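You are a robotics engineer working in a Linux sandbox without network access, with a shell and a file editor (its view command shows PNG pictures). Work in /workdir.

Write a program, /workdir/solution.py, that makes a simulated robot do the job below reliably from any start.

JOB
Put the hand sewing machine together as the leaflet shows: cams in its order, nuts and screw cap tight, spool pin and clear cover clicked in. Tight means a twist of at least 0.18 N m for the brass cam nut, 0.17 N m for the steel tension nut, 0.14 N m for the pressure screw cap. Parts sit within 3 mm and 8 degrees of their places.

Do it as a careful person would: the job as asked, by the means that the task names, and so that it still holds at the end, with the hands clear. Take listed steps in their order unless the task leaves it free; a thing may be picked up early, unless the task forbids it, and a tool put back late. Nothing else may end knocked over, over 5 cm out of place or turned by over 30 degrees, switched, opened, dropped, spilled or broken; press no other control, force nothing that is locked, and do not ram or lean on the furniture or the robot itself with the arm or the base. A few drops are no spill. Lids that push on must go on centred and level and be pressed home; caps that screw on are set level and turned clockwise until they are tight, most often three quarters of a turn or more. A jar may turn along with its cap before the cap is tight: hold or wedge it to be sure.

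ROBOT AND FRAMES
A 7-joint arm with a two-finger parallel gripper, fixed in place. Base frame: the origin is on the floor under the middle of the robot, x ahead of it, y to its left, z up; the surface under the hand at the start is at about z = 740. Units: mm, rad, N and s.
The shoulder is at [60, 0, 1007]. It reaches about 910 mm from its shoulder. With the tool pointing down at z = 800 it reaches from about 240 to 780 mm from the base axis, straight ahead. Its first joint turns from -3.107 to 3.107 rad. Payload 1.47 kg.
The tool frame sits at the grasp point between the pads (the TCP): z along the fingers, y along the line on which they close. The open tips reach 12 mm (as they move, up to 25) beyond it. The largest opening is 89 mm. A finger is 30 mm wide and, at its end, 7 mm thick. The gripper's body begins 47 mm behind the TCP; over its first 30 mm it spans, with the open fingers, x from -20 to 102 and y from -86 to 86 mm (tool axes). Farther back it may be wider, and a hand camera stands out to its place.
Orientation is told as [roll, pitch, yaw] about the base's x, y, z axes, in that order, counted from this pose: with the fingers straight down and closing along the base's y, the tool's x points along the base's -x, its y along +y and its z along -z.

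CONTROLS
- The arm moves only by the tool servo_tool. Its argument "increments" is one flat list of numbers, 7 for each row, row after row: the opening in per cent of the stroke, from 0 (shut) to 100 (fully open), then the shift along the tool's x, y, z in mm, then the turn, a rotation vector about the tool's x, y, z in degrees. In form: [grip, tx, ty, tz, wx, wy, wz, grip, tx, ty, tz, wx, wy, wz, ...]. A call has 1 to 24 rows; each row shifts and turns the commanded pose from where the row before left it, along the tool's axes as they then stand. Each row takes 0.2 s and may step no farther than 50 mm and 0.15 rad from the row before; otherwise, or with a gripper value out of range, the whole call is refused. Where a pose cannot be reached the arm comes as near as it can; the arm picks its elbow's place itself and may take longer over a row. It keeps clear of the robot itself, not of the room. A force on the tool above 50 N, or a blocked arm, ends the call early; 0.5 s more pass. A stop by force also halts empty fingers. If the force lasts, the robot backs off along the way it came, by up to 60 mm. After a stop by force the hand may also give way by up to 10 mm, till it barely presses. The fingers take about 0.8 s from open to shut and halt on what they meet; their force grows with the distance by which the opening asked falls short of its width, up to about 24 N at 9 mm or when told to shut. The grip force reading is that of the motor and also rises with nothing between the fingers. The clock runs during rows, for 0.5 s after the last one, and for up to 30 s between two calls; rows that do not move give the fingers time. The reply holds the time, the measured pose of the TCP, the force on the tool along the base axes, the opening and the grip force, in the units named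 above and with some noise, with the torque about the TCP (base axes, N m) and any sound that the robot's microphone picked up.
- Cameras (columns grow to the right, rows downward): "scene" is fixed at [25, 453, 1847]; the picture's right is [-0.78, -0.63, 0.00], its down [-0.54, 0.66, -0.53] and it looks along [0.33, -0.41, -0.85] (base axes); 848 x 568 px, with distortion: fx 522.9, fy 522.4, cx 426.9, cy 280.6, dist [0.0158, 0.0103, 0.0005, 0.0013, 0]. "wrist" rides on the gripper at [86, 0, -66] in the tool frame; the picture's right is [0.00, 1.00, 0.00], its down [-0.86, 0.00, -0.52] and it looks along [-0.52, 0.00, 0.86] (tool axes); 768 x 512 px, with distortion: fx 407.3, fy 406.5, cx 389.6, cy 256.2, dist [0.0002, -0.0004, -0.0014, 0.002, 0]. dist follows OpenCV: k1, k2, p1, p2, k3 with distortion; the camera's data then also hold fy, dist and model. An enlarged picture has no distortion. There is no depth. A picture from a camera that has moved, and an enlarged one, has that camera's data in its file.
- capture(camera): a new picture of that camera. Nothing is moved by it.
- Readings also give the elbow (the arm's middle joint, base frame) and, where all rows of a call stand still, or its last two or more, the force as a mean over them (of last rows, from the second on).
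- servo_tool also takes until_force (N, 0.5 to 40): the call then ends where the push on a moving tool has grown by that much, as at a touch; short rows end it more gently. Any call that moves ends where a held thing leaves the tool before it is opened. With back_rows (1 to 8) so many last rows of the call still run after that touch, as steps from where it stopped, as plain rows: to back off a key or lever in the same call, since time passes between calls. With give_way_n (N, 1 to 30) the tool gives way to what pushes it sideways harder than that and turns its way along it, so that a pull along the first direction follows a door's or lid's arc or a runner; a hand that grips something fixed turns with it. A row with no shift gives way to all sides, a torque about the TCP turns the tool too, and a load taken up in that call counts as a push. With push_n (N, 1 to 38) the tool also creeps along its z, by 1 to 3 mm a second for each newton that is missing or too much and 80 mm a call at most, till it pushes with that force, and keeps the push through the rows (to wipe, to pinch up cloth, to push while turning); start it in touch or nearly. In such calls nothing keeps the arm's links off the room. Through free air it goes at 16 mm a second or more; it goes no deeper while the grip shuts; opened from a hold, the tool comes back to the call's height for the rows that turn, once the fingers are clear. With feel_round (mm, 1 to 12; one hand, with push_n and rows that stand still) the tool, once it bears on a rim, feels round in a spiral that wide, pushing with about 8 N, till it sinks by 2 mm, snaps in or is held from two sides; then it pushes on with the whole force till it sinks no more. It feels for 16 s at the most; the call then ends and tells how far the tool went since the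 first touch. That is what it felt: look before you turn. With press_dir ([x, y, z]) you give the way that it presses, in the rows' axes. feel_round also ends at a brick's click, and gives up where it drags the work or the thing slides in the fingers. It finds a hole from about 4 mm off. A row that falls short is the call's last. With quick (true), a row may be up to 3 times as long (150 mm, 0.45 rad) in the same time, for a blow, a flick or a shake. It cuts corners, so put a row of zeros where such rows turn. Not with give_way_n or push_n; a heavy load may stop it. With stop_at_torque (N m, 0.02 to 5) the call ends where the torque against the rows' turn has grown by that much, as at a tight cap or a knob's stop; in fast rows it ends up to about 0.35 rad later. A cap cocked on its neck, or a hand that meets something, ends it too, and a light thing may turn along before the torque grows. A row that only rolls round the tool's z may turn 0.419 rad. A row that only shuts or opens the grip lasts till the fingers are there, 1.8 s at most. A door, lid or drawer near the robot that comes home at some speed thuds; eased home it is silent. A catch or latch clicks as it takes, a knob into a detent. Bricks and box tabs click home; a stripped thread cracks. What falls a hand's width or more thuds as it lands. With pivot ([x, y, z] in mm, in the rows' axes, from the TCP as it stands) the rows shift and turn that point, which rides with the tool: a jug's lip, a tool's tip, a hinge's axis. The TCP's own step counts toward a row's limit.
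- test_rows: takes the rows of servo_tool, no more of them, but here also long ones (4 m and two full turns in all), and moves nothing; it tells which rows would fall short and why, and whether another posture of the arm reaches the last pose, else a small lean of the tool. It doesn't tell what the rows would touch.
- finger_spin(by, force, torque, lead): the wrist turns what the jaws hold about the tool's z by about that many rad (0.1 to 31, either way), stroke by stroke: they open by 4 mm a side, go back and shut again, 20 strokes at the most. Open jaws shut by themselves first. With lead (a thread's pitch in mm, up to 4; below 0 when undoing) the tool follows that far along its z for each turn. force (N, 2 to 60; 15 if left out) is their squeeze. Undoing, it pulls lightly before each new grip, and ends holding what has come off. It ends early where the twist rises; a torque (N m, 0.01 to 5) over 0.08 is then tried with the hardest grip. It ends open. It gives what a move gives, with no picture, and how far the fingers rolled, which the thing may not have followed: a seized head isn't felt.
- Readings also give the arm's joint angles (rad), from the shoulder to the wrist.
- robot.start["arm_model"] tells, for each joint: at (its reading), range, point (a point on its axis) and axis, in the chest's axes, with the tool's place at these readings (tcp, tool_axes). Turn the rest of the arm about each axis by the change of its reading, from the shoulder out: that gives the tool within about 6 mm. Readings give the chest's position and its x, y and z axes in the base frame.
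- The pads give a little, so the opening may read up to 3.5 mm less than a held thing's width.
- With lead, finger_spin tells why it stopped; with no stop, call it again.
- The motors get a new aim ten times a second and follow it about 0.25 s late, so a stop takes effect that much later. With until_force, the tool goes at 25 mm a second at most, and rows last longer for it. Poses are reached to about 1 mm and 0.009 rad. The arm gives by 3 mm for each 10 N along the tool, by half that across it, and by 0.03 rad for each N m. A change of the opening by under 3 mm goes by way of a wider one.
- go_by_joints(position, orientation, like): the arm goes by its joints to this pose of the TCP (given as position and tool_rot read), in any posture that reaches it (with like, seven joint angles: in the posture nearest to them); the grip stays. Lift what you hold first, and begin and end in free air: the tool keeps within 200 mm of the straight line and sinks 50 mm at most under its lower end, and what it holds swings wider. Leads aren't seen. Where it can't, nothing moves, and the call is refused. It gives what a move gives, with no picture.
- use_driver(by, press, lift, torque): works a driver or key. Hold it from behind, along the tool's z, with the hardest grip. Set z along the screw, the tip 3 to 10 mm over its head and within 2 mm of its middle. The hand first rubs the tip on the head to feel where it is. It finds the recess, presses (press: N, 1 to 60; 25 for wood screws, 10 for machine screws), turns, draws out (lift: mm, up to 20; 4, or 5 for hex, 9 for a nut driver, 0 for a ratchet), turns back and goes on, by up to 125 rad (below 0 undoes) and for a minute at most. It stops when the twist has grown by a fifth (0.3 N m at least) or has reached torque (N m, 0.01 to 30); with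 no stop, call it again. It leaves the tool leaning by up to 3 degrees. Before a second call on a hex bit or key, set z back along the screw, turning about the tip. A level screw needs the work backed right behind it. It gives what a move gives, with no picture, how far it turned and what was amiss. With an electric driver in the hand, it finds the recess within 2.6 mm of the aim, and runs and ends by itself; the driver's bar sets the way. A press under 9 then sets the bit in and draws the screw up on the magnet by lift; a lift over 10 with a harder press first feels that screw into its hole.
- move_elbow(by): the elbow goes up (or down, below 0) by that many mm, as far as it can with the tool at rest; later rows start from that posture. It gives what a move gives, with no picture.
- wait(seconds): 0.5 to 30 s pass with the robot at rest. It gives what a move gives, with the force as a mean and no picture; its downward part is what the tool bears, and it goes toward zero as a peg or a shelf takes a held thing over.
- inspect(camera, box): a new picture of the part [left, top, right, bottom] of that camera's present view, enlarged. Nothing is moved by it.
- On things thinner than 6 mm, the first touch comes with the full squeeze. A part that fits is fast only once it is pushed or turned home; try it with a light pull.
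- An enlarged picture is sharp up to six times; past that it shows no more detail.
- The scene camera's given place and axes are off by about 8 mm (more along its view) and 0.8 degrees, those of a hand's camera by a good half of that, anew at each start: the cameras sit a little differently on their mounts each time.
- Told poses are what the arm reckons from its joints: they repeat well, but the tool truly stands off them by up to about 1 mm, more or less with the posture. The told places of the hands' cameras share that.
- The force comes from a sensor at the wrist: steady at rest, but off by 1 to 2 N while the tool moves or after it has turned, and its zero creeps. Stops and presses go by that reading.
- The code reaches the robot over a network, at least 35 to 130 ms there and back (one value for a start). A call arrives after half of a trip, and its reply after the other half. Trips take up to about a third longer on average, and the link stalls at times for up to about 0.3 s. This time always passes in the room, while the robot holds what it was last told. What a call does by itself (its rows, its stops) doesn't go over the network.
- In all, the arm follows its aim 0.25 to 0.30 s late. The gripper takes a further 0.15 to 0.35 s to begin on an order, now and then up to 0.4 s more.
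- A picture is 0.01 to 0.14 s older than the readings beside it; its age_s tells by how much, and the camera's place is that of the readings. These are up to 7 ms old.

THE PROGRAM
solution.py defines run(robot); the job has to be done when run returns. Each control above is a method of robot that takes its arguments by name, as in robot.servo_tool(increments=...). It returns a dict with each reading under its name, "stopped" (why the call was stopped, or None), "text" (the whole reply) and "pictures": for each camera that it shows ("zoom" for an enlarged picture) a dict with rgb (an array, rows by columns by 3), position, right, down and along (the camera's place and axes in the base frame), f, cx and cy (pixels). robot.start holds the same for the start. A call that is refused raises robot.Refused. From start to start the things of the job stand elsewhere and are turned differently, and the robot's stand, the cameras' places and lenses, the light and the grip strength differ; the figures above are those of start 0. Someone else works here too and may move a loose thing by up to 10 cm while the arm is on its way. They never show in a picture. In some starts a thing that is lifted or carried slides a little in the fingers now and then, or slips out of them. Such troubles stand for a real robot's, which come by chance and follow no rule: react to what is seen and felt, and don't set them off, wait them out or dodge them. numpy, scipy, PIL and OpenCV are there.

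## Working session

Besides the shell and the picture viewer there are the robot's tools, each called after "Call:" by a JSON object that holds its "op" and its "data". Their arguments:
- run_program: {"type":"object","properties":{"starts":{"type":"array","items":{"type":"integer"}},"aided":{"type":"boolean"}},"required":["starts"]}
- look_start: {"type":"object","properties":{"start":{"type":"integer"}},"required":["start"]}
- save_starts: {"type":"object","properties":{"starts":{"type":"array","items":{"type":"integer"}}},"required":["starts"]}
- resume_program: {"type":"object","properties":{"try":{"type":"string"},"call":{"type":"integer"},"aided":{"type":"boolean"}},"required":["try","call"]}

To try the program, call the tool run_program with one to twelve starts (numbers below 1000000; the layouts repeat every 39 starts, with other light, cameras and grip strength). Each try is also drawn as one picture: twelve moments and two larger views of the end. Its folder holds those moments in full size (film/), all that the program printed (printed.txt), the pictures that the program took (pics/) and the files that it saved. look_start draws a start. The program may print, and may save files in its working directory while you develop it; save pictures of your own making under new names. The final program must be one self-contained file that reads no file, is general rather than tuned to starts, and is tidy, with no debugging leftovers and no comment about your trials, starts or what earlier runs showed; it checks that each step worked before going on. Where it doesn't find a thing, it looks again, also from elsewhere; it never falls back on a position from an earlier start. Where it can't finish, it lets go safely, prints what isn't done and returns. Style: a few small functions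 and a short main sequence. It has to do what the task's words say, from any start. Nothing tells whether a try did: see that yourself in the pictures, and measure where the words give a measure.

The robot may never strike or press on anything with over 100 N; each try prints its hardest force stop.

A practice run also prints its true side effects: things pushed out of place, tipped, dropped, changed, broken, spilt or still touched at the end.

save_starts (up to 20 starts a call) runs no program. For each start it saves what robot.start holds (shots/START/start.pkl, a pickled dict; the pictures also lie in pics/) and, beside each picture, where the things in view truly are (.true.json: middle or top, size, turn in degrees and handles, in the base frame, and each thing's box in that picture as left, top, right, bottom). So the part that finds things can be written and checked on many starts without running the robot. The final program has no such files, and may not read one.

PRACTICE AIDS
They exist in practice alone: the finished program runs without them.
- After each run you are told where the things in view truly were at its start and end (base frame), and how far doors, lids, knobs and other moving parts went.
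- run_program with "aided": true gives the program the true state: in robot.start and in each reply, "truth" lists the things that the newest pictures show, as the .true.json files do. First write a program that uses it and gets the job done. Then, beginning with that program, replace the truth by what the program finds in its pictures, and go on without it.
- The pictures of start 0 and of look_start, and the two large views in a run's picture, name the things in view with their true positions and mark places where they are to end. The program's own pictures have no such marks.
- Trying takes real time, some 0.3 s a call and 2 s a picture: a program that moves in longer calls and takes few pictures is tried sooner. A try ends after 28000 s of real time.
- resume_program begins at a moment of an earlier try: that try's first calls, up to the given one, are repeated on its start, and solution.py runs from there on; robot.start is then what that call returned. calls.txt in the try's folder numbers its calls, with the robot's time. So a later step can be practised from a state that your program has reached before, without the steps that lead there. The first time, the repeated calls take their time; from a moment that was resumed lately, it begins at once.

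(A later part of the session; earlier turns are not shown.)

```bash
cd /workdir && ls && cat build.sh && wc -l src/*.py && cat src/a_base.py
```

```text
build.sh
dev
old
pics
runs
shots
solution.py
src
start0
v
#!/bin/bash
cd /workdir; cat src/*.py > solution.py; if [ "$1" != final ]; then cat dev/tail.py $1 >> solution.py; fi; python3 -c "import ast;ast.parse(open('solution.py').read())" && wc -l solution.py
  379 src/a_base.py
   90 src/b_machine.py
   39 src/c_table.py
  169 src/d_parts.py
  197 src/e_bench.py
  113 src/f_plan.py
   96 src/g_skills.py
  163 src/h_job.py
 1246 total
"""Puts the hand sewing machine together as its leaflet shows, guided by the wrist camera and by touch."""
from collections import namedtuple
from copy import copy
from functools import cached_property
from itertools import pairwise, product

import cv2
import numpy as np
from scipy.optimize import least_squares, linear_sum_assignment
from scipy.signal import fftconvolve
from scipy.spatial.transform import Rotation

TABLE = 740.0                       # height of the table top; the calibration refines it
TRAVEL = 1120.0                     # at this height the hand and its load pass over everything
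SHOULDER = np.array([60.0, 0.0, 1007.0])
UPPER_ARM, FOREARM = 297.7, 351.2
SHORTEST, LONGEST = 150.0, 630.0    # the wrist joint works between these distances from the shoulder
LENS = np.array([86.0, 0.0, -66.0])  # the wrist camera's place in the tool frame
UP = np.array([0.0, 0.0, 1.0])
STROKE = 88.8
QUARTER = np.pi / 2
HAND = [list(product((-16, 16), (43 * side, wide * side), span)) for side in (-1, 1)  # corners of the open hand's parts
        for wide, span in ((54, (-10, 13)), (68, (-35, -8)))] + [list(product((-25, 22), (-60, 60), (-50, -47)))]


class Failed(Exception):
    """A step did not work."""


# ---------------------------------------------------------------- geometry

def turn(angle):
    cos, sin = np.cos(angle), np.sin(angle)
    return np.array([[cos, -sin, 0], [sin, cos, 0], [0, 0, 1]])


def attitude(heading, lean=0.0):
    """Tool axes: the camera side faces `heading`, and the hand's body tips that way by `lean`."""
    cos, sin = np.cos(lean), np.sin(lean)
    return turn(heading) @ [[cos, 0, -sin], [0, -1, 0], [-sin, 0, -cos]]


def azimuth(point):
    return np.arctan2(point[..., 1] - SHOULDER[1], point[..., 0] - SHOULDER[0])


def wrap(angle, period=2 * np.pi):
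    return (angle + period / 2) % period - period / 2


def unit(vector):
    return vector / (np.linalg.norm(vector, axis=-1, keepdims=True) + 1e-12)


def grid(xs, ys, z):
    x, y = np.meshgrid(xs, ys)
    return np.stack([x, y, np.full(x.shape, float(z))], -1)


class Frame(namedtuple('Frame', 'origin axes')):
    """A right-handed frame within the base frame."""

    def out(self, *point):
        return self.origin + np.asarray(point if len(point) == 3 else point[0], float) @ self.axes.T

    def into(self, point):
        return (np.asarray(point, float) - self.origin) @ self.axes

    def chain(self, inner):
        return Frame(self.out(inner.origin), self.axes @ inner.axes)

    def relate(self, other):
        return Frame(self.into(other.origin), self.axes.T @ other.axes)

    def moved(self, shift):
        return Frame(self.origin + shift, self.axes)

    def nudged(self, shift, spin):
        return self.chain(Frame(shift, Rotation.from_rotvec(spin).as_matrix()))

    @property
    def yaw(self):
        along = self.axes[:, 0 if self.upright else 2]
        return np.arctan2(along[1], along[0])

    @property
    def upright(self):
        return abs(self.axes[2, 2]) > 0.7


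class Block(namedtuple('Block', 'frame half_x half_y height rounding', defaults=[0.0])):
    """An obstacle: a box or, with rounding, a cylinder round the origin of its frame, with no room under it."""

    def distance(self, points):
        """How far the points lie outside; below zero inside."""
        q = self.frame.into(points)
        x, y, z = np.abs(q[..., 0]) - self.half_x, np.abs(q[..., 1]) - self.half_y, q[..., 2] - self.height
        flat = np.hypot(np.maximum(x, 0), np.maximum(y, 0)) + np.minimum(np.maximum(x, y), 0) - self.rounding
        return np.hypot(np.maximum(flat, 0), np.maximum(z, 0)) + np.minimum(np.maximum(flat, z), 0)

    def corners(self):
        half = np.array([self.half_x + self.rounding, self.half_y + self.rounding, self.height])
        return self.frame.out(half * list(product((-1, 1), (-1, 1), (-1, 1))))


def box(frame, x0, x1, y0, y1, height):
    return Block(Frame(frame.out((x0 + x1) / 2, (y0 + y1) / 2, height / 2), frame.axes), (x1 - x0) / 2, (y1 - y0) / 2, height / 2)


def skeleton(point, heading, lean):
    """The wrist joint and the raised elbow for tool poses, and the joint angles that roughly give them."""
    along = attitude(heading, lean)[:, 2]
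    flange = np.asarray(point, float) - 246.8 * along
    side, outward = azimuth(flange), unit((flange - SHOULDER) * [1, 1, 0])
    wrist = flange - 76 * unit(outward - np.multiply.outer(outward @ along, along))
    span = np.linalg.norm(wrist - SHOULDER, axis=-1)
    rise, bend = np.arccos(np.clip([(UPPER_ARM ** 2 + span ** 2 - FOREARM ** 2) / (2 * UPPER_ARM * span),
                                    (span ** 2 - UPPER_ARM ** 2 - FOREARM ** 2) / (2 * UPPER_ARM * FOREARM)], -1, 1))
    tilt = np.arctan2(((wrist - SHOULDER) * outward).sum(-1), wrist[..., 2] - SHOULDER[2]) - rise
    elbow = SHOULDER + UPPER_ARM * (np.sin(tilt)[..., None] * outward + np.multiply.outer(np.cos(tilt), UP))
    pitch = np.pi + lean * np.cos(heading - side) - tilt - bend - 0.22
    return wrist, elbow, [side, tilt - 0.18, 0.0, bend + 0.4, 0.0, pitch, side - heading]


def within_reach(point, heading, lean):
    """The point, drawn in towards the robot as far as the arm needs."""
    point = np.array(point, float)
    for _ in range(60):
        if np.linalg.norm(skeleton(point, heading, lean)[0] - SHOULDER) > LONGEST:
            point[:2] -= 6 * unit(point[:2] - SHOULDER[:2])
    return point


def column(point, heading, lean):
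    """The poses that lead from a point up to travelling height."""
    levels = [*np.arange(point[2] + 40, TRAVEL, 40), max(TRAVEL, point[2])]
    return [(within_reach([*point[:2], z], heading, lean), heading, lean) for z in levels]


def bearing(axes, near):
    """Heading and lean of tool axes; the heading within half a turn of `near`."""
    return near + wrap(np.arctan2(axes[0, 1], -axes[1, 1]) - near), np.arctan2(-axes[2, 0], -axes[2, 2])


# ---------------------------------------------------------------- pictures
# An outline is an array of edge elements, each a pair of near points.

class View:
    """One picture, the tool's frame when it was taken, and the camera's frame, which follows from its mount."""

    def __init__(self, picture, tool, mount):
        self.rgb, self.tool, self.eye = np.asarray(picture['rgb']), tool, tool.chain(mount)
        self.colours = self.rgb.astype(np.float32)
        self.focal = np.array([picture['f'], picture.get('fy', picture['f'])])
        self.centre = np.array([picture['cx'], picture['cy']])
        self.dist = np.array(picture.get('dist', np.zeros(5)), float)

    def pixel(self, points):
        q = self.eye.into(points)
        x, y = np.moveaxis(np.clip(q[..., :2] / np.maximum(q[..., 2:], 1), -3, 3), -1, 0)
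        k1, k2, p1, p2, _ = self.dist
        r = x * x + y * y
        gain = 1 + k1 * r + k2 * r * r + 2 * p1 * y + 2 * p2 * x
        return np.stack([x * gain + p2 * r, y * gain + p1 * r], -1) * self.focal + self.centre

    def rays(self, pixels):
        lens = np.array([[self.focal[0], 0, self.centre[0]], [0, self.focal[1], self.centre[1]], [0, 0, 1]])
        flat = cv2.undistortPoints(np.asarray(pixels, float).reshape(-1, 1, 2), lens, self.dist)[:, 0]
        return np.c_[flat, np.ones(len(flat))] @ self.eye.axes.T

    def sample(self, points):
        """Colours at a two-dimensional array of points; NaN outside the picture."""
        where = self.pixel(points).astype(np.float32)
        return cv2.remap(self.colours, where[..., 0], where[..., 1], cv2.INTER_LINEAR,
                         borderMode=cv2.BORDER_CONSTANT, borderValue=(np.nan,) * 3)

    def without(self, blocks):
        """A copy in which these blocks and the open hand are blanked out."""
        view = copy(self)
        view.colours = self.colours.copy()
        for corners in [block.corners() for block in blocks] + [self.tool.out(corners) for corners in HAND]:
            corners = corners[self.eye.into(corners)[:, 2] > 10]
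            if len(corners) > 2:
                cv2.fillConvexPoly(view.colours, cv2.convexHull(self.pixel(corners).astype(np.int32)), (np.nan,) * 3)
        return view

    def trace(self, edges, reach):
        """The picture's edge within `reach` mm across each edge element.

        Returns the pixels found, the normals, and weights that turn pixels into mm (0 where no edge shows)."""
        ends = self.pixel(edges)
        normals = unit((ends[:, 1] - ends[:, 0]) @ [[0, 1], [-1, 0]])
        scale = self.focal[0] / self.eye.into(edges[:, 0])[:, 2].mean()
        steps = np.arange(-int(reach * scale) - 3, int(reach * scale) + 3.1, 0.5)
        where = (ends[:, :1] + normals[:, None] * steps[:, None]).astype(np.float32)
        profile = cv2.remap(self.soft, where[..., 0], where[..., 1], cv2.INTER_CUBIC, borderMode=cv2.BORDER_REPLICATE)
        slope = np.linalg.norm(profile[:, 2:] - profile[:, :-2], axis=2)
        crest = (slope[:, 1:-1] >= slope[:, 2:]) & (slope[:, 1:-1] >= slope[:, :-2])
        liking = np.sqrt(slope[:, 1:-1]) * np.exp(-0.5 * (steps[2:-2] / (reach * scale)) ** 2) * crest
        best = liking.argmax(1)
        before, at, after = (slope[np.arange(len(best)), best + k] for k in range(3))
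        shift = steps[best + 2] + np.clip(0.25 * (before - after) / np.minimum(before - 2 * at + after, -1e-6), -1, 1)
        shown = (at > self.grain) & (liking.max(1) > 0) & self.holds(ends[:, 0])
        return ends[:, 0] + normals * shift[:, None], normals, shown / scale

    def holds(self, pixels, margin=4):
        return ((pixels > margin) & (pixels < np.array(self.rgb.shape[1::-1]) - margin)).all(-1)

    @cached_property
    def soft(self):
        return cv2.GaussianBlur(np.sqrt(self.rgb.astype(np.float32)) * 16, (0, 0), 1.2)

    @cached_property
    def grain(self):
        """The slope that an edge must have to stand out from the picture's noise."""
        return 1.0 + 3 * np.median(np.linalg.norm(np.diff(self.soft[::8], axis=1), axis=2))


def misfit(view, edges, traced):
    """How far, in mm, the edge elements lie from the traced edges."""
    pixels, normals, weights = traced
    return ((view.pixel(edges[:, 0]) - pixels) * normals).sum(1) * weights


def line(start, end, count=10):
    points = np.linspace(start, end, count)
    return np.stack([points, points + 0.1 * unit(points[-1] - points[0])], 1)


def rim(radius, z, lobes=0):
    count = int(20 + 3.3 * radius + 2 * lobes)
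    angle = 2 * np.pi * (np.arange(count)[:, None] + [0.5, 0.51]) / count
    radius = radius + (1.35 * np.cos(lobes * angle) if lobes else 0)
    return np.stack([radius * np.cos(angle), radius * np.sin(angle), np.full(angle.shape, z)], -1)


def square(half, z):
    side = line([half, -0.85 * half, z], [half, 0.85 * half, z], int(8 + 0.7 * half))
    return np.concatenate([side @ turn(k * QUARTER) for k in range(4)])


# ---------------------------------------------------------------- the arm

class Arm:
    """Keeps track of the commanded pose (point, heading, lean) and turns goals into servo rows."""

    def __init__(self, robot):
        self.robot, self.opening, self.heard = robot, STROKE, ''
        self.take(robot.start)
        self.resync()
        camera = robot.start['pictures']['wrist']
        axes = Rotation.from_matrix(np.transpose([camera['right'], camera['down'], camera['along']])).as_matrix()
        self.mount = Frame(self.tool.into(camera['position']), self.tool.axes.T @ axes)

    def take(self, reply):
        self.reply = reply
        axes = Rotation.from_euler('xyz', reply['tool_rot']).as_matrix() @ np.diag([-1.0, 1.0, -1.0])
        self.tool = Frame(np.array(reply['position'], float), axes)
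        self.width = reply['gripper_width']
        self.heard += ''.join(row for row in reply['text'].splitlines() if row.startswith('heard'))
        return reply

    def resync(self):
        self.point, self.axes = self.tool
        self.heading, self.lean = bearing(self.axes, azimuth(self.point) - self.reply['joint angles'][6])

    def servo(self, rows, **options):
        """Rows of shift and turn at the present opening; True if the robot ended them early."""
        grip = float(np.clip(self.opening / STROKE * 100, 0, 100))
        for first in range(0, len(rows), 24):
            numbers = [float(v) for row in rows[first:first + 24] for v in (grip, *row)]
            if self.take(self.robot.servo_tool(increments=numbers, **options))['stopped']:
                return True
        return False

    def follow(self, poses, step=45.0, **options):
        """Go through (point, heading, lean) poses in straight lines; True if the last was reached."""
        rows, last, at, axes = [], np.r_[self.point, self.heading, self.lean], self.point, self.axes
        for pose in (np.r_[tuple(p)] for p in poses):
            change = pose - last
            count = max(1, int(np.ceil(max(np.linalg.norm(change[:3]) / step, np.linalg.norm(change[3:]) / 0.135))))
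            for between in np.linspace(last, pose, count + 1)[1:]:
                turned = attitude(*between[3:])
                spin = Rotation.from_matrix(axes.T @ turned).as_rotvec(degrees=True)
                rows.append([*(between[:3] - at) @ axes, *spin])
                at, axes = between[:3], turned
            last = pose
        stopped = self.servo(rows, **options)
        on_line = stopped and "row's line" in self.reply['stopped']
        if on_line:
            way = unit(at - self.point)
            at = self.point + way * ((self.tool.origin - self.point) @ way)
        if on_line or not (stopped or 'out of reach' in self.reply['text']):
            self.point, self.axes, self.heading, self.lean = at, axes, last[3], last[4]
            return not stopped
        self.resync()
        return False

    def move(self, point, heading=None, lean=None, **options):
        heading = self.heading if heading is None else heading
        return self.follow([(point, heading, self.lean if lean is None else lean)], **options)

    def swing(self, point, heading, lean):
        """Go by the joints to a pose in free air, ending with the elbow up; by way of an easy pose if need be."""
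        side = azimuth(self.point + point)
        for pose in ((point, heading, lean), (np.r_[SHOULDER[:2], TRAVEL + 30] + turn(side) @ [380, 0, 0], side, 0.0)):
            if self.go_by_joints(*pose):
                return pose[0] is point or self.go_by_joints(point, heading, lean) or self.move(point, heading, lean)
        return self.move(point, heading, lean)

    def go_by_joints(self, point, heading, lean):
        angles = Rotation.from_matrix(attitude(heading, lean) @ np.diag([-1.0, 1.0, -1.0])).as_euler('xyz')
        like = [float(v) for v in skeleton(point, heading, lean)[2]]
        try:
            self.take(self.robot.go_by_joints(position=[float(v) for v in point], orientation=angles.tolist(), like=like))
        except self.robot.Refused:
            return False
        self.point, self.axes, self.heading, self.lean = np.array(point, float), attitude(heading, lean), heading, lean
        if self.reply['stopped']:
            self.resync()
        return not self.reply['stopped']

    def rise(self):
        if self.point[2] < TRAVEL - 1 or abs(self.opening - self.width) > 4:
            self.follow(column(self.point, self.heading, self.lean))

    def travel(self, point, heading, lean):
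        """Up, across and down to a pose; True if it was reached."""
        poses = [*column(point, heading, lean)[::-1], (within_reach(point, heading, lean), heading, lean)]
        self.rise()
        return self.swing(*poses[0]) and self.follow(poses[1:])

    def steer(self, point, heading, lean, **options):
        """A short move that makes up for what the arm falls short of its aim; True if it got there."""
        arrived = self.move(point, heading, lean, step=20, **options)
        for _ in range(2):
            if arrived and 0.6 < np.linalg.norm((point - self.tool.origin)[:2]) < 4:
                self.move(self.point + point - self.tool.origin)
        return arrived

    def advance(self, shift, force):
        """Go slowly in a straight line until something is touched."""
        self.move(self.point + shift, step=4, until_force=force)

    def press(self, direction, force, **options):
        """Push with a steady force."""
        self.servo([np.zeros(6)] * 3, push_n=force, press_dir=(direction @ self.axes).tolist(), **options)
        self.resync()

    def grip(self, opening):
        self.opening = opening
        self.servo([np.zeros(6)])

    def roll(self, heading, step, **options):
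        """Turn the upright hand about its own axis; True if it got all the way."""
        count = max(1, int(np.ceil(abs(heading - self.heading) / step)))
        if self.servo([[0, 0, 0, 0, 0, np.degrees(self.heading - heading) / count]] * count, **options):
            self.resync()
            return False
        self.axes, self.heading = self.axes @ turn(self.heading - heading), heading
        return True

    def look_at(self, point, size):
        """An enlarged picture of what lies within `size` mm of a point."""
        wide = View(self.robot.start['pictures']['wrist'], self.tool, self.mount)
        whole = np.array(wide.rgb.shape[1::-1])
        half = whole * np.clip(size * wide.focal[0] / np.linalg.norm(point - wide.eye.origin) / whole[1], 1 / 12, 0.45)
        middle = np.clip(wide.pixel(point), half, whole - half)
        reply = self.robot.inspect(camera='wrist', box=[int(v) for v in (*(middle - half), *(middle + half))])
        return View(reply['pictures']['zoom'], self.tool, self.mount)

    def place_eye(self, eye, heading, lean):
        """Bring the camera to rest at `eye`, or as near to it as the arm reaches."""
        self.swing(within_reach(eye - attitude(heading, lean) @ LENS, heading, lean), heading, lean)
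        self.take(self.robot.wait(seconds=0.5))

    def look_from(self, eye, heading, lean):
        self.place_eye(eye, heading, lean)
        return View(self.robot.capture(camera='wrist')['pictures']['wrist'], self.tool, self.mount)
```

```bash
cd /workdir && cat src/b_machine.py src/c_table.py
```

```text
# ---------------------------------------------------------------- the machine
# Its frame: origin on the table under the middle of the bed, x towards the hand wheel, y to the back.

BED = 60.5
PITCH = 13.177
MARKS = grid((np.arange(24) - 11.5) * PITCH, [-66.03, 66.03], BED).reshape(-1, 3)  # the gold diamonds on the bed
STUD, TENSION, PIN_HOLE, SHAFT = -68.4, -8.4, 53.6, 120.6
WELL = (-132.4, -4.0)
TIGHT = 0.22                        # N m, more than any nut needs
FINGERS = np.concatenate([line(np.multiply(a, [1, side, 1]), np.multiply(b, [1, side, 1])) for side in (-1, 1) for a, b in (
    ([14.3, 47.7, 11], [14.3, 50.2, 11]), ([9, 44.45, 10.5], [-8, 44.45, 10.5]), ([14.5, 52.5, 7], [14.5, 52.65, -5]))])


def goldness(colours):
    return np.nan_to_num(np.minimum(colours[..., 0], colours[..., 1]) - colours[..., 2])


def peaks(score, floor, spacing):
    """Rows and columns of the local maxima above `floor`, best first."""
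    tops = (score >= cv2.dilate(score, np.ones((spacing, spacing), np.uint8))) & (score > floor)
    rows, columns = np.nonzero(tops)
    order = np.argsort(-score[rows, columns])
    return rows[order], columns[order]


def find_marks(view):
    """The machine's frame as one picture shows it, and how many of the diamonds agree."""
    points = grid(np.arange(0, 860), np.arange(-500, 760), TABLE + BED)
    colours = view.sample(points)
    gold = cv2.GaussianBlur(goldness(colours), (0, 0), 1.8)
    xx, yy, xy = (cv2.Sobel(gold, -1, *order) / 4 for order in ((2, 0), (0, 2), (1, 1)))
    blobs = points[peaks(-(xx + yy) / 2 - np.hypot((xx - yy) / 2, xy), 0.5, 7)][:400, :2]
    grey = np.nan_to_num(colours.mean(-1), nan=255).astype(np.uint8)
    dark = cv2.medianBlur(grey[::2, ::2], 25).T < 0.7 * np.median(view.rgb)
    best = (0, 0.0, np.zeros(2))
    for yaw in np.radians(np.arange(0, 180)):
        votes = (blobs[:, None] - (MARKS @ turn(yaw).T)[:, :2]).reshape(-1, 2)
        count = np.histogram2d(*votes.T, dark.shape, [[0, 860], [-500, 760]])[0]
        count = cv2.blur(count, (3, 3)) * dark
        if count.max() > best[0]:
            best = (count.max(), yaw, np.array(np.unravel_index(count.argmax(), count.shape)) * 2 + [1, -499])
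    _, yaw, middle = best
    yaw += np.pi * (np.sin(azimuth(middle) - yaw) < 0)
    frames = [Frame(np.r_[middle, TABLE] + turn(yaw) @ [k * PITCH, 0, 0], turn(yaw)) for k in range(-4, 5)]
    counts = [len(measure_marks(view, frame)[0]) for frame in frames]
    return frames[int(np.argmax(counts))], max(counts)


def measure_marks(view, machine):
    """Those diamonds that show near their expected places, and their exact pixels."""
    patch = grid(np.linspace(-PITCH / 2, PITCH / 2, 27), np.linspace(-5, 5, 21), 0)
    marks, pixels = [], []
    for mark in MARKS:
        middle = mark
        for _ in range(3):
            gold = goldness(view.sample(machine.out(middle + patch)))
            gold -= (gold[:, :4].mean(1) + gold[:, -4:].mean(1))[:, None] / 2
            weight = np.maximum(gold - gold.max() / 3, 0)[..., None] + 1e-9
            middle = middle + (weight * patch).sum((0, 1)) / weight.sum()
        spread = np.sqrt((weight * patch ** 2).sum((0, 1)) / weight.sum())[:2]
        if gold.max() > 14 and np.linalg.norm(middle - mark) < 3.5 and 0.6 < spread.min() < spread.max() < 2.2:
            marks.append(mark)
            pixels.append(view.pixel(machine.out(middle)))
    return np.array(marks).reshape(-1, 3), np.array(pixels).reshape(-1, 2)


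def calibrate(views, mount, machine):
    """The camera's true mount and the machine's exact frame, fitted to the open fingers and the diamonds."""
    def unpack(x):
        fitted = mount.nudged(x[:3], x[3:6])
        for view in views:
            view.eye = view.tool.chain(fitted)
        return fitted, Frame(x[6:9], turn(x[9]))

    def misses(x):
        frame = unpack(x)[1]
        errors = [(view.pixel(frame.out(marks)) - pixels).ravel() / 0.5 for view, marks, pixels in seen]
        errors += [misfit(view, view.tool.out(FINGERS), found) / 0.2 for view, found in zip(views, traced)]
        return np.r_[np.arcsinh(np.concatenate(errors)), x[:3] / 2, x[3:6] / 0.004, (x[8] - TABLE) * 3]

    x = np.r_[np.zeros(6), machine.origin, machine.yaw]
    seen = [(view, *measure_marks(view, find_marks(view)[0])) for view in views[:3]]
    for reach in (0, 4, 2, 1):
        traced = [view.trace(view.tool.out(FINGERS), reach) for view in views if reach]
        x = least_squares(misses, x, x_scale='jac', ftol=1e-4).x
        fitted, machine = unpack(x)
        seen = [(view, *measure_marks(view, machine)) for view in views]
    return fitted, machine


# ---------------------------------------------------------------- the table and its trays

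BENCH = (-488, 620, -229, 330)      # the table top in the machine's frame
TRAY = (90.0, 164.0)                # half a tray's width and length
TRAY_FLOOR, TRAY_RIM = 9.0, 14.5
MACHINE = [(-186, 186, -101, 101, BED), (-93, -44, -25, 25, 225), (-44, 156, -35, 35, 224), (158, 180, -63, 63, 252),
           (180, 200, -68, 16, 205), (200, 250, -63, -53, 146)]
POSTS = [(STUD, 4, 237), (TENSION, 3, 262), (SHAFT, 7, 277)]


def mosaic(views, points):
    """The median colour that the views show at each point; NaN where none shows it."""
    layers = np.sort([view.sample(points) for view in views], 0)
    count = np.isfinite(layers).sum(0, keepdims=True)
    return (np.take_along_axis(layers, (count - 1) // 2, 0)[0] + np.take_along_axis(layers, count // 2, 0)[0]) / 2


def tint(colours):
    """Logarithms of red over green, blue over green, and green."""
    red, green, blue = np.moveaxis(np.log(np.asarray(colours) + 4.0), -1, 0)
    return np.stack([red - green, blue - green, green], -1)


def find_trays(views, machine, white):
    """The frames of the two wooden trays, one at each end of the machine."""
    trays = []
    for xs in (np.arange(-500, -150, 2), np.arange(150, 620, 2)):
        points = grid(xs, np.arange(-260, 200, 2), TRAY_RIM)
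        colour = tint(mosaic(views, machine.out(points))) - white
        wood = np.nan_to_num(np.clip((colour[..., 0] - colour[..., 1] - 0.45) * 5, -1, 1))
        patch, best = grid(np.arange(-130, 131, 2), np.arange(-200, 201, 2), 0), (-np.inf,)
        for yaw in np.radians(np.arange(-25, 26)):
            beyond = (np.abs(patch @ turn(yaw))[..., :2] - TRAY).max(-1)
            score = fftconvolve(wood, np.clip(-beyond, -1, 1) * (np.abs(beyond) < 10), 'same')
            best = max(best, (score.max(), yaw, score.argmax()))
        trays.append(Frame(machine.out(points.reshape(-1, 3)[best[2]] * [1, 1, 0]), machine.axes @ turn(best[1])))
    return trays
```

```bash
cd /workdir && cat src/d_parts.py
```

```text
# ---------------------------------------------------------------- the parts

ANY_WAY = STANDING, LYING, INVERTED = 0.0, QUARTER, np.pi
FAINT = 0.06                        # the squared slope at which an edge counts half


class Kind:
    """The shape and look of a part. Its frame has the origin at the middle of its foot and z along its axis.

    section  its cross-section as radius, height, radius, height, ...
    creases  which corners of the section show as circles; `edges` are further edges
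    grip     the lowest and highest level for the fingertips; `width` is its width there
    colour   its tint against the table, seen from above at the radius and level `patch`
    face     what shows best from above, where that is not its top
    rests    the ways it may lie, the usual one first; `perch` is the height of the stand that it is laid out on
    period   the turn that leaves it alike, 0 if it is round"""

    def __init__(self, name, section, creases, grip, colour, patch, rests=ANY_WAY, edges=(), face=None, width=None,
                 perch=0.0, period=0.0):
        self.name, self.grip, self.colour, self.patch, self.rests = name, grip, colour, patch, rests
        self.section, self.period, self.perch = np.reshape(section, (-1, 2)).astype(float), period, perch
        self.radius, self.height = self.section.max(0)
        self.width = width or 2 * self.radius
        self.edges = np.concatenate([*edges, *(rim(*self.section[k]) for k in creases)])
        self.face = self.edges[self.edges[:, 0, 2] == self.height] if face is None else np.concatenate(face)
        cells = cv2.fillPoly(np.zeros((360, 120), np.uint8), [np.int32(self.section * 4 + [0.5, 4.5])], 1)
        self.solid = cv2.erode(cells, np.ones((3, 3))) * ('clear' not in name)

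    def outline(self, frame, eye):
        """The edges that show from `eye` when the part is at `frame`."""
        eye, edges = frame.into(eye), [self.edges]
        for (r0, z0), (r1, z1) in pairwise(self.section):
            grazing = (r0 + (r1 - r0) / (z1 - z0) * (eye[2] - z0)) / (np.hypot(*eye[:2]) + 1e-6) if z1 > z0 + 3 else 1
            if abs(grazing) < 1 and not (self.period and r0 > 15):
                sides = [turn(np.arctan2(eye[1], eye[0]) + sign * np.arccos(grazing)) for sign in (-1, 1)]
                edges += [line(side @ [r0, 0, z0], side @ [r1, 0, z1], int((z1 - z0) / 1.5)) for side in sides]
        edges = np.concatenate(edges)
        x, y, z = (edges[:, :1] + unit(eye - edges[:, :1]) * np.geomspace(0.7, 70, 24)[:, None]).T
        across_axis = np.maximum(abs(x), abs(y)) if self is PLATE else np.hypot(x, y)
        hidden = self.solid[np.clip(z * 4 + 4.5, 0, 359).astype(int), np.minimum(across_axis * 4 + 0.5, 119).astype(int)]
        return frame.out(edges[~hidden.any(0)])

    def middle(self, frame):
        return frame.out(0, 0, self.height / 2)

    def resting(self, place, yaw, rest):
        """The part's frame when it lies that way with its middle over a place."""
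        axes = attitude(yaw, rest) * [1, -1, -1]
        return Frame(place + UP * (self.radius if rest == LYING else self.height / 2) - axes[:, 2] * self.height / 2, axes)

    def bulk(self, frame):
        """The obstacles that the part makes."""
        middle = Frame(self.middle(frame), turn(frame.yaw))
        if not frame.upright:
            return [Block(middle, self.height / 2, self.radius, self.radius)]
        return [Block(middle, 0, 0, self.height / 2, self.width / 2)] + [Block(frame, 25, 25, 6)] * (self is PLATE)


def cam(name, lobes, colour):
    return Kind(name + ' cam', [5, 0, 21, 0, 21, 8, 5, 8], (), (1.5, 4), colour, (13, 8), [STANDING],
                [rim(19.7, 8, lobes), rim(19.7, 0, lobes), square(5.27, 8)], period=QUARTER)


def nut(name, neck, radius, colour):
    section = [3.4, 0, neck, 0, neck, 2.4, radius, 2.8, radius, 12.1, radius - 0.7, 13, 4, 13, 3.3, 12.1]
    return Kind(name, section, (0, 1, 3, 5, 6, 7), (3, 7.5), colour, (8.5, 13), face=[rim(radius - 0.4, 13), rim(3.9, 13)])


CAMS = [cam('blue', 12, (-0.34, 0.65, -0.86)), cam('green', 24, (-0.69, -0.38, -0.42)), cam('red', 16, (1.09, 0, -1.2)),
        cam('white', 8, (0.03, 0, 0.21)), cam('yellow', 4, (0.25, -1.12, -0.07))]
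BRASS_NUT = nut('brass cam nut', 9.3, 13.6, (0.24, -1, -0.2))
STEEL_NUT = nut('steel tension nut', 8.2, 12.1, (0.03, 0, -0.1))
CASE = Kind('bobbin case', [0, 0, 15.7, 0, 16.7, 1.3, 16.8, 15.1, 12.1, 15.1, 10.9, 12.9, 10.9, 2, 0, 2], (1, 2, 3, 4, 5),
            (8.5, 10), (0, 0.04, -0.8), (14.5, 15))
BOBBIN = Kind('bobbin', [3.2, 0, 10.35, 0, 10.35, 0.8, 9.6, 0.8, 9.6, 9.9, 10.35, 9.9, 10.35, 10.9, 3.2, 10.9],
              (0, 1, 3, 5, 6, 7), (5.5, 7), (0.03, 0, -0.2), (7, 11), [STANDING, LYING])
PLATE = Kind('cover plate', [0, 0, 25, 0, 25, 6, 6, 6, 6, 17.3, 5.3, 18, 0, 18], (3, 5), (11, 12.5), (0.03, 0.02, -0.1),
             (16, 6), [STANDING], [square(25.1, 6), square(25.1, 0.8)], [square(25.1, 6), rim(6, 6)], 12, period=QUARTER)
COVER = Kind('clear cover', [24, 0, 27, 0, 27, 57.6, 25.4, 60, 0, 60, 0, 58, 23, 58], (0, 1, 3, 6), (38, 46),
             (0.16, -0.3, -0.4), (15, 0), face=[rim(27, 0), rim(23.6, 0)])
DISC = Kind('tension disc', [3.4, 0, 14, 0, 14, 2.8, 4.3, 4.1, 3.4, 3.2], (0, 1, 2, 3, 4), (-2, 0.5), (0.03, 0, -0.2), (9, 3),
            [STANDING], face=[rim(14, 2), rim(4.2, 4)], perch=7)
CUP = Kind('spring cup', [4, 0, 11.9, 0, 12, 8.8, 10.8, 12.5, 8, 16.1, 4.4, 16.1, 3.4, 15.1], (0, 1, 4, 5, 6), (3, 7),
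           (0.04, 0, -1.3), (8, 16), face=[rim(8, 16), rim(4.4, 16), rim(11.7, 11)])
CAP = Kind('screw cap', [4, 0, 8.5, 0, 8.5, 8, 12.2, 9.2, 12.2, 20.9, 10.5, 22.9, 0, 22.9], (0, 1, 3, 4, 5), (10, 16),
           (0.07, -0.1, 0.17), (7, 23), face=[rim(12, 22), rim(10.5, 23)])
PIN = Kind('spool pin', [0, 0, 2.3, 0, 2.5, 14.4, 4, 14.4, 4, 76.7, 2, 80.3, 0, 80.3], (1, 3, 5), (30, 62),
           (0.35, -0.41, -0.72), (10, 15), [STANDING, LYING], face=[square(13.5, 15)])
FELT = Kind('spool felt', [4.6, 0, 16.7, 0, 16.7, 4.9, 5.3, 4.9, 4.5, 4.1], (0, 1, 2, 4), (-2, 1), (1.15, 0, -1.4), (11, 5),
            [STANDING], face=[rim(16.7, 5), rim(4.5, 5)], perch=7)
SPOOL = Kind('thread spool', [4.5, 0, 15, 0, 15, 3, 14.4, 3.5, 14.4, 52.6, 15, 53, 15, 56, 5.7, 56, 4.6, 55],
             (0, 1, 2, 5, 6, 8), (26, 44), (0.03, 0, 0.2), (10, 56), [STANDING, LYING], face=[rim(15, 56), rim(4.6, 56)])
HANDLE = Kind('crank handle', [4.3, 0, 9, 0, 10.8, 9, 11.2, 19, 11.2, 31, 10.8, 41, 9, 50, 4.3, 50], (0, 1, 6, 7), (20, 25),
              (0.45, -0.59, -0.74), (6, 11), [LYING, STANDING])
HANDLE.face = HANDLE.outline(HANDLE.resting(0, 0, LYING), 400 * UP)
KINDS = [*CAMS, CASE, BOBBIN, PLATE, BRASS_NUT, COVER, DISC, DISC, CUP, CAP, STEEL_NUT, PIN, FELT, SPOOL, HANDLE]


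def edge_field(colours, blur):
    """Edge directions as complex numbers of twice their angle, of size 1 at most."""
    logs = cv2.GaussianBlur(np.log(colours + 8), (0, 0), blur)
    slope = (cv2.Sobel(logs, -1, 1, 0) + 1j * cv2.Sobel(logs, -1, 0, 1)) * np.hypot(blur, 0.8)
    field = np.nan_to_num((slope ** 2).sum(-1))
    return field / (np.abs(field) + FAINT)


def across(edges):
    """What the edge field reads on flat edge elements."""
    along = edges[..., 1, :] - edges[..., 0, :]
    return -np.exp(2j * np.arctan2(along[..., 1], along[..., 0]))


def stamp(edges, values):
    """A filter kernel, a millimetre to the cell, that averages these values along an outline."""
    where = edges[:, 0, 1::-1]
    size = int(np.abs(where).max()) + 2
    kernel = np.zeros((2 * size + 1,) * 2, np.float32)
    for corner in product((0, 1), (0, 1)):
        cell = np.floor(where).astype(int) + corner
        np.add.at(kernel, tuple((cell + size).T), values * np.prod(1 - np.abs(where - cell), 1) / len(edges))
    return kernel


def discord(kind, colours, white):
    """How unlike a kind's own colour these colours are."""
    off = np.linalg.norm(np.nan_to_num(tint(colours) - white - kind.colour, nan=1.0) * [1, 1, 0.35], axis=-1)
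    return 0.6 * off * (1 + off)


def likeness(kind, colours, white):
    """How well a kind's face and colour fit at each point of a top view, and its best turn there."""
    field, best, turns = edge_field(colours, 0.6), np.full(colours.shape[:2], -1.0), np.zeros(colours.shape[:2])
    for yaw in np.arange(0, {PIN: QUARTER, HANDLE: np.pi}.get(kind, kind.period or 0.01), QUARTER / 18):
        edges = kind.face @ turn(yaw).T
        score = sum(cv2.filter2D(part(field), -1, stamp(edges, part(across(edges))), borderType=cv2.BORDER_CONSTANT)
                    for part in (np.real, np.imag))
        turns[score > best], best = yaw, np.maximum(best, score)
    return best - cv2.filter2D(discord(kind, colours, white), -1, stamp(rim(kind.patch[0], 0), 1.0)), turns


def locate(kind, view, expected, pivot, spread):
    """Fit a part to a close picture. It may be off `expected` by `spread`: three shifts and three turns of `pivot`.

    Returns its frame and the share of its edges that the picture bears out."""
    spread, inner = np.array(spread, float), pivot.relate(expected)
    steps = [size * np.arange(-(span // size), span // size + 1) for span, size in zip(spread, [1, 1, 1, 0.07, 0.07, 0.07])]
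    shifts, best = np.array(list(product(*steps[:3]))), (-np.inf,)
    field = edge_field(view.colours, 0.35 * view.focal[0] / np.linalg.norm(expected.origin - view.eye.origin))

    def frame(x):
        return pivot.nudged(x[:3], x[3:]).chain(inner)

    for spin in product(*steps[3:]):
        edges = kind.outline(frame(np.r_[0, 0, 0, spin]), view.eye.origin)
        pixels = view.pixel(edges[:, 0] + (shifts @ pivot.axes.T)[:, None]).round().astype(int)
        seen = field[pixels[..., 1] % len(field), pixels[..., 0] % len(field[0])] * view.holds(pixels)
        tries = np.c_[shifts, np.tile(spin, (len(shifts), 1))]
        score = (seen * across(view.pixel(edges)).conj()).real.mean(1) - 0.06 * np.linalg.norm(tries / (spread + 1e-6), axis=1)
        best = max(best, (score.max(), *tries[score.argmax()]))
    x, trust = np.array(best[1:]), np.maximum(spread / 8, [0.02, 0.02, 0.02, 1e-4, 1e-4, 1e-4])
    for reach in (1.2, 0.7, 0.5):
        edges = frame(x).into(kind.outline(frame(x), view.eye.origin))
        traced = view.trace(frame(x).out(edges), reach)
        x = least_squares(lambda x: np.r_[np.arcsinh(misfit(view, frame(x).out(edges), traced) / 0.15) / 2, x / trust],
                          x, x_scale=trust, ftol=1e-4).x
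    borne_out = (np.abs(misfit(view, frame(x).out(edges), traced)) < 0.3) & (traced[2] > 0)
    return frame(x), borne_out.sum() / max(view.holds(traced[0]).sum(), len(edges) / 2)
```

```bash
cd /workdir && cat src/e_bench.py
```

```text
# ---------------------------------------------------------------- the work place

LOOKOUTS = [(-370, -20, -0.45), (-150, -100, -0.1), (-200, 180, -0.55), (120, 180, -0.55), (150, -100, -0.1),
            (420, -40, -0.4), (420, 110, -0.55)]
SHEET = (0, 425, 0, 303, 4)         # the leaflet, from its lower left corner
ICONS = [(405, 265), (78, 197), (159, 197), (241, 197), (323, 198)]  # where its five cam steps show their parts
LIKELY, SURE = 0.3, 0.62            # shares of a part's edges that a picture must bear out


class Part:
    """A loose part. It has a frame while its place is known, and a hold (its frame within the tool's) while it is held."""

    def __init__(self, kind):
        self.kind, self.frame, self.hold, self.fast = kind, None, None, False
        self.guesses = []           # frames where it may be, the likeliest first
        self.shunned = []           # headings of the hand that did not work


class Bench:
    """What is known of the machine, the trays and the parts."""

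    def __init__(self, arm):
        self.arm, self.loose, self.fixed = arm, [Part(kind) for kind in KINDS], []
        arm.grip(STROKE)
        arm.move([*arm.point[:2], max(arm.point[2], TRAVEL + 50)])
        self.machine = self.find_machine()
        self.first_views = self.look_around()
        arm.mount, self.machine = calibrate(self.first_views, arm.mount, self.machine)
        self.sheet, self.cams = read_leaflet(arm, self.machine)
        self.study([view.without([box(self.machine, *size) for size in MACHINE] + [box(self.sheet, *SHEET)])
                    for view in self.first_views])
        self.take_stock()

    def find_machine(self):
        for side in (np.clip(azimuth(self.arm.point), 0, 0.7), 0.9, -0.3, 0.3):
            eye = np.r_[SHOULDER[:2], TABLE + 600] + turn(side) @ [400, 0, 0]
            machine, count = find_marks(self.arm.look_from(eye, side, -0.6))
            if count >= 12:
                return find_marks(self.arm.look_from(machine.out(0, 0, 480), machine.yaw + QUARTER, -0.65))[0]
        raise Failed('the machine was not found')

    def look_around(self):
        """Pictures of the whole table, taken with the hand open."""
        arm, machine = self.arm, self.machine
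        arm.opening = STROKE
        arm.rise()
        views = [arm.look_from(machine.out(u, 0, 485), machine.yaw + QUARTER + askew, lean)
                 for u, askew, lean in ((0, 0, -0.65), (80, -1.2, -0.55), (-100, 1.2, -0.55))]
        return views + [arm.look_from(machine.out(u, v, 490), azimuth(machine.out(u, v, 0)), lean) for u, v, lean in LOOKOUTS]

    def study(self, views):
        """Find the trays, and guess where the parts are."""
        bare = self.machine.out(grid(np.arange(-220, 220, 5), np.r_[-220:-130:5, 130:300:5], 0))
        self.white = np.nanmedian(tint(mosaic(views, bare)), (0, 1))
        self.trays = find_trays(views, self.machine, self.white)
        self.assign(sorted(self.sightings(views), key=lambda sighting: -sighting[0]))

    def on_floor(self, points):
        """The points, set down on the table, tray or bed that lies there."""
        height = TRAY_FLOOR * sum((np.abs(tray.into(points))[..., :2] < TRAY).all(-1) for tray in self.trays)
        flat = self.machine.into(points)[..., :2]
        height = np.where((np.abs(flat) < (180, 95)).all(-1), BED - 4 * (np.abs(flat - WELL) < 22).all(-1), height)
        return points * [1, 1, 0] + np.multiply.outer(self.machine.origin[2] + height, UP)

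    def floor_grid(self, step):
        return self.on_floor(self.machine.out(grid(np.arange(*BENCH[:2], step), np.arange(*BENCH[2:], step), 0)))

    def sightings(self, views):
        """The likeliest frames of each part as it is laid out, as (score, part's number, frame)."""
        points, mosaics, found = self.floor_grid(1), {}, []
        room = np.min([np.abs(Block(tray, TRAY[0] - 2, TRAY[1] - 2, 99).distance(points)) for tray in self.trays], 0)
        for number, kind in enumerate(KINDS):
            level = round((kind.patch[1] + kind.perch) / 3) * 3
            if level not in mosaics:
                mosaics[level] = mosaic(views, points + level * UP)
            score, turns = likeness(kind, mosaics[level], self.white)
            for at in list(zip(*peaks(np.where(room > kind.width / 2 - 2, score, -9), -0.2, 25)))[:8]:
                frame = kind.resting(points[at] + kind.perch * UP, self.machine.yaw + turns[at], kind.rests[0])
                found.append((score[at], number, frame))
        return found

    def assign(self, sightings):
        """Hand the parts their guesses, headed by places of their own that together fit best."""
        sites, ranks, scores = [], {}, np.full((len(KINDS), len(sightings) + len(KINDS)), -0.2)
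        for score, number, frame in sightings:
            middle = KINDS[number].middle(frame)[:2]
            site = next((k for k, other in enumerate(sites) if np.linalg.norm(middle - other) < 20), len(sites))
            sites += [middle] * (site == len(sites))
            if score > scores[number, site]:
                scores[number, site], ranks[number, site] = score, len(self.loose[number].guesses)
                self.loose[number].guesses.append(frame)
        for number, site in zip(*linear_sum_assignment(scores, maximize=True)):
            self.loose[number].guesses.insert(0, self.loose[number].guesses.pop(ranks.get((number, site), 0)))

    def take_stock(self):
        """Make sure of each part's place, and note the stands."""
        for part in sorted(self.loose, key=lambda part: azimuth(part.guesses[0].origin)):
            part.frame = best_of(self.examine(part.kind, [frame]) for frame in part.guesses)
            if part.frame and (part.kind.perch or part.kind is PIN):
                height, radius = (15, 19) if part.kind is PIN else (part.kind.perch, 10)
                self.fixed.append(Block(Frame(self.on_floor(part.frame.origin), np.eye(3)), 0, 0, height, radius))

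    def peer(self, point, size):
        """An enlarged, slanting picture of a place, from high up and from the side that is away from the machine."""
        eye = self.machine.into(point)
        eye = self.machine.out(eye[0] + np.copysign(0.45, eye[0]) * (490 - eye[2]), eye[1], 490)
        heading = (azimuth(point) + azimuth(eye)) / 2
        for _ in range(3):
            lean = np.clip(-0.4 - np.arctan2((point - eye) @ turn(heading)[:, 0], (eye - point)[2]), -0.9, 0.1)
            eye = within_reach(eye - attitude(heading, lean) @ LENS, heading, lean) + attitude(heading, lean) @ LENS
        self.arm.opening = STROKE
        self.arm.rise()
        self.arm.place_eye(eye, heading, lean)
        return self.arm.look_at(point, size)

    def examine(self, kind, frames, reach=12):
        """Look whether a part lies near one of these frames; returns the best fit and its support."""
        middle = kind.middle(frames[0])
        if any(part.frame and np.linalg.norm((part.kind.middle(part.frame) - middle)[:2]) < 12 for part in self.loose):
            return None, 0.0
        view = self.peer(middle, reach + 8 + np.hypot(kind.radius, kind.height / 2))
        fits = [locate(kind, view, frame, Frame(kind.middle(frame), np.eye(3)),
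                       (reach, reach, 0, 0, 0, kind.period / 2 if frame.upright else np.pi)) for frame in frames]
        return self.vet(kind, view, *max(fits, key=lambda fit: fit[1]))

    def vet(self, kind, view, frame, support):
        """A fit, without support if it is of a coloured part and the colour is wrong."""
        wrong = kind in (*CAMS, FELT) and discord(kind, view.sample(frame.out(rim(*kind.patch))), self.white).mean() > 0.9
        return frame, 0.0 if wrong else support

    def changes(self):
        """Places where edges show that were not there at first, the plainest first."""
        points, news = self.floor_grid(1.5), []
        for first, view in zip(self.first_views, self.look_around()):
            old, new = (np.abs(edge_field(v.sample(points + 6 * UP), 0.6)) for v in (first, view.without(self.fixed)))
            news.append(cv2.GaussianBlur(np.maximum(new - cv2.dilate(old, np.ones((3, 3))) - 0.15, 0), (0, 0), 7))
        return points[peaks(np.sort(news, 0)[-2:].mean(0), 0.004, 25)][:6]

    def obstacles(self):
        """Everything that the hand must keep off."""
        machine = self.machine
        blocks = [box(machine, *size) for size in MACHINE] + self.fixed
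        blocks += [Block(Frame(machine.out(u, 0, 0), machine.axes), 0, 0, top, radius) for u, radius, top in POSTS]
        blocks += [box(machine, -900, 900, 350, 500, 900), box(machine, 680, 800, -500, 500, 900),
                   box(self.sheet, *SHEET), Block(Frame(SHOULDER * [1, 1, 0], np.eye(3)), 0, 0, 1090, 80)]
        for tray, side in product(self.trays, (-1, 1)):
            blocks += [Block(tray.nudged([side * (TRAY[0] - 2.5), 0, 0], np.zeros(3)), 3, TRAY[1], TRAY_RIM),
                       Block(tray.nudged([0, side * (TRAY[1] - 2.5), 0], np.zeros(3)), TRAY[0], 3, TRAY_RIM)]
        return blocks + [block for part in self.loose if part.frame for block in part.kind.bulk(part.frame)]

    def floors(self):
        """The table and the trays' floors, a little sunk, since the fingertips may come close to them."""
        return [box(self.machine, *BENCH, -2)] + [Block(tray, *TRAY, TRAY_FLOOR - 2) for tray in self.trays]

    def free_spots(self):
        """The roomiest places within easy reach to set a part down, the best first."""
        points = self.floor_grid(10)
        room = np.min([block.distance(points) for block in self.obstacles()], 0)
        room = np.minimum(room, -Block(self.machine.nudged([66, 50, 0], np.zeros(3)), 550, 270, 999).distance(points))
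        awkward = np.abs(np.linalg.norm((points - SHOULDER)[..., :2], axis=-1) - 450)
        return points[peaks(np.minimum(room, 70) - 0.02 * awkward - np.maximum(awkward - 150, 0), 30, 11)][:4]


def best_of(fits):
    """The frame of the first sure fit, else of the best likely one, else None."""
    best = (None, LIKELY)
    for fit in fits:
        best = max(best, fit, key=lambda fit: fit[1])
        if best[1] > SURE:
            break
    return best[0]


def read_icons(view, sheet):
    """How badly the cams' colours fit the icons at best, the leaflet's frame there, and the cams' order."""
    colours = tint(cv2.GaussianBlur(view.sample(sheet.out(grid(np.arange(-100, 500), np.arange(0, 300), 0))), (9, 7), 0))[..., :2]
    colours = np.nan_to_num(colours - np.nanmedian(colours[:, 100:450], (0, 1)), nan=9)
    unlike = np.array([cv2.erode(np.linalg.norm(colours - kind.colour[:2], axis=2), np.ones((9, 9))) for kind in CAMS])
    best = (np.inf,)
    for du, dv in product(range(-150, 80, 2), range(-14, 15, 2)):
        cost = np.array([unlike[:, v + dv, 100 + u + du] for u, v in ICONS])
        steps, order = linear_sum_assignment(cost)
        best = min(best, (cost[steps, order].max(), du, dv, list(order)))
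    return best[0], Frame(sheet.out(*best[1:3], 0), sheet.axes), [CAMS[k] for k in best[3]]


def read_leaflet(arm, machine):
    """The frame of the leaflet, which leans behind the right tray, and the cams in its order."""
    sheet = machine.chain(Frame([238, 158, 0], Rotation.from_euler('x', 1.02).as_matrix()))
    for u, v in ((430, 20), (380, -20), (480, 40)):
        arm.look_from(machine.out(u, v, 520), machine.yaw + QUARTER, -0.9)
        error, *found = read_icons(arm.look_at(sheet.out(200, 200, 0), 190), sheet)
        if error < 0.45:
            return found
    raise Failed('the leaflet could not be read')
```

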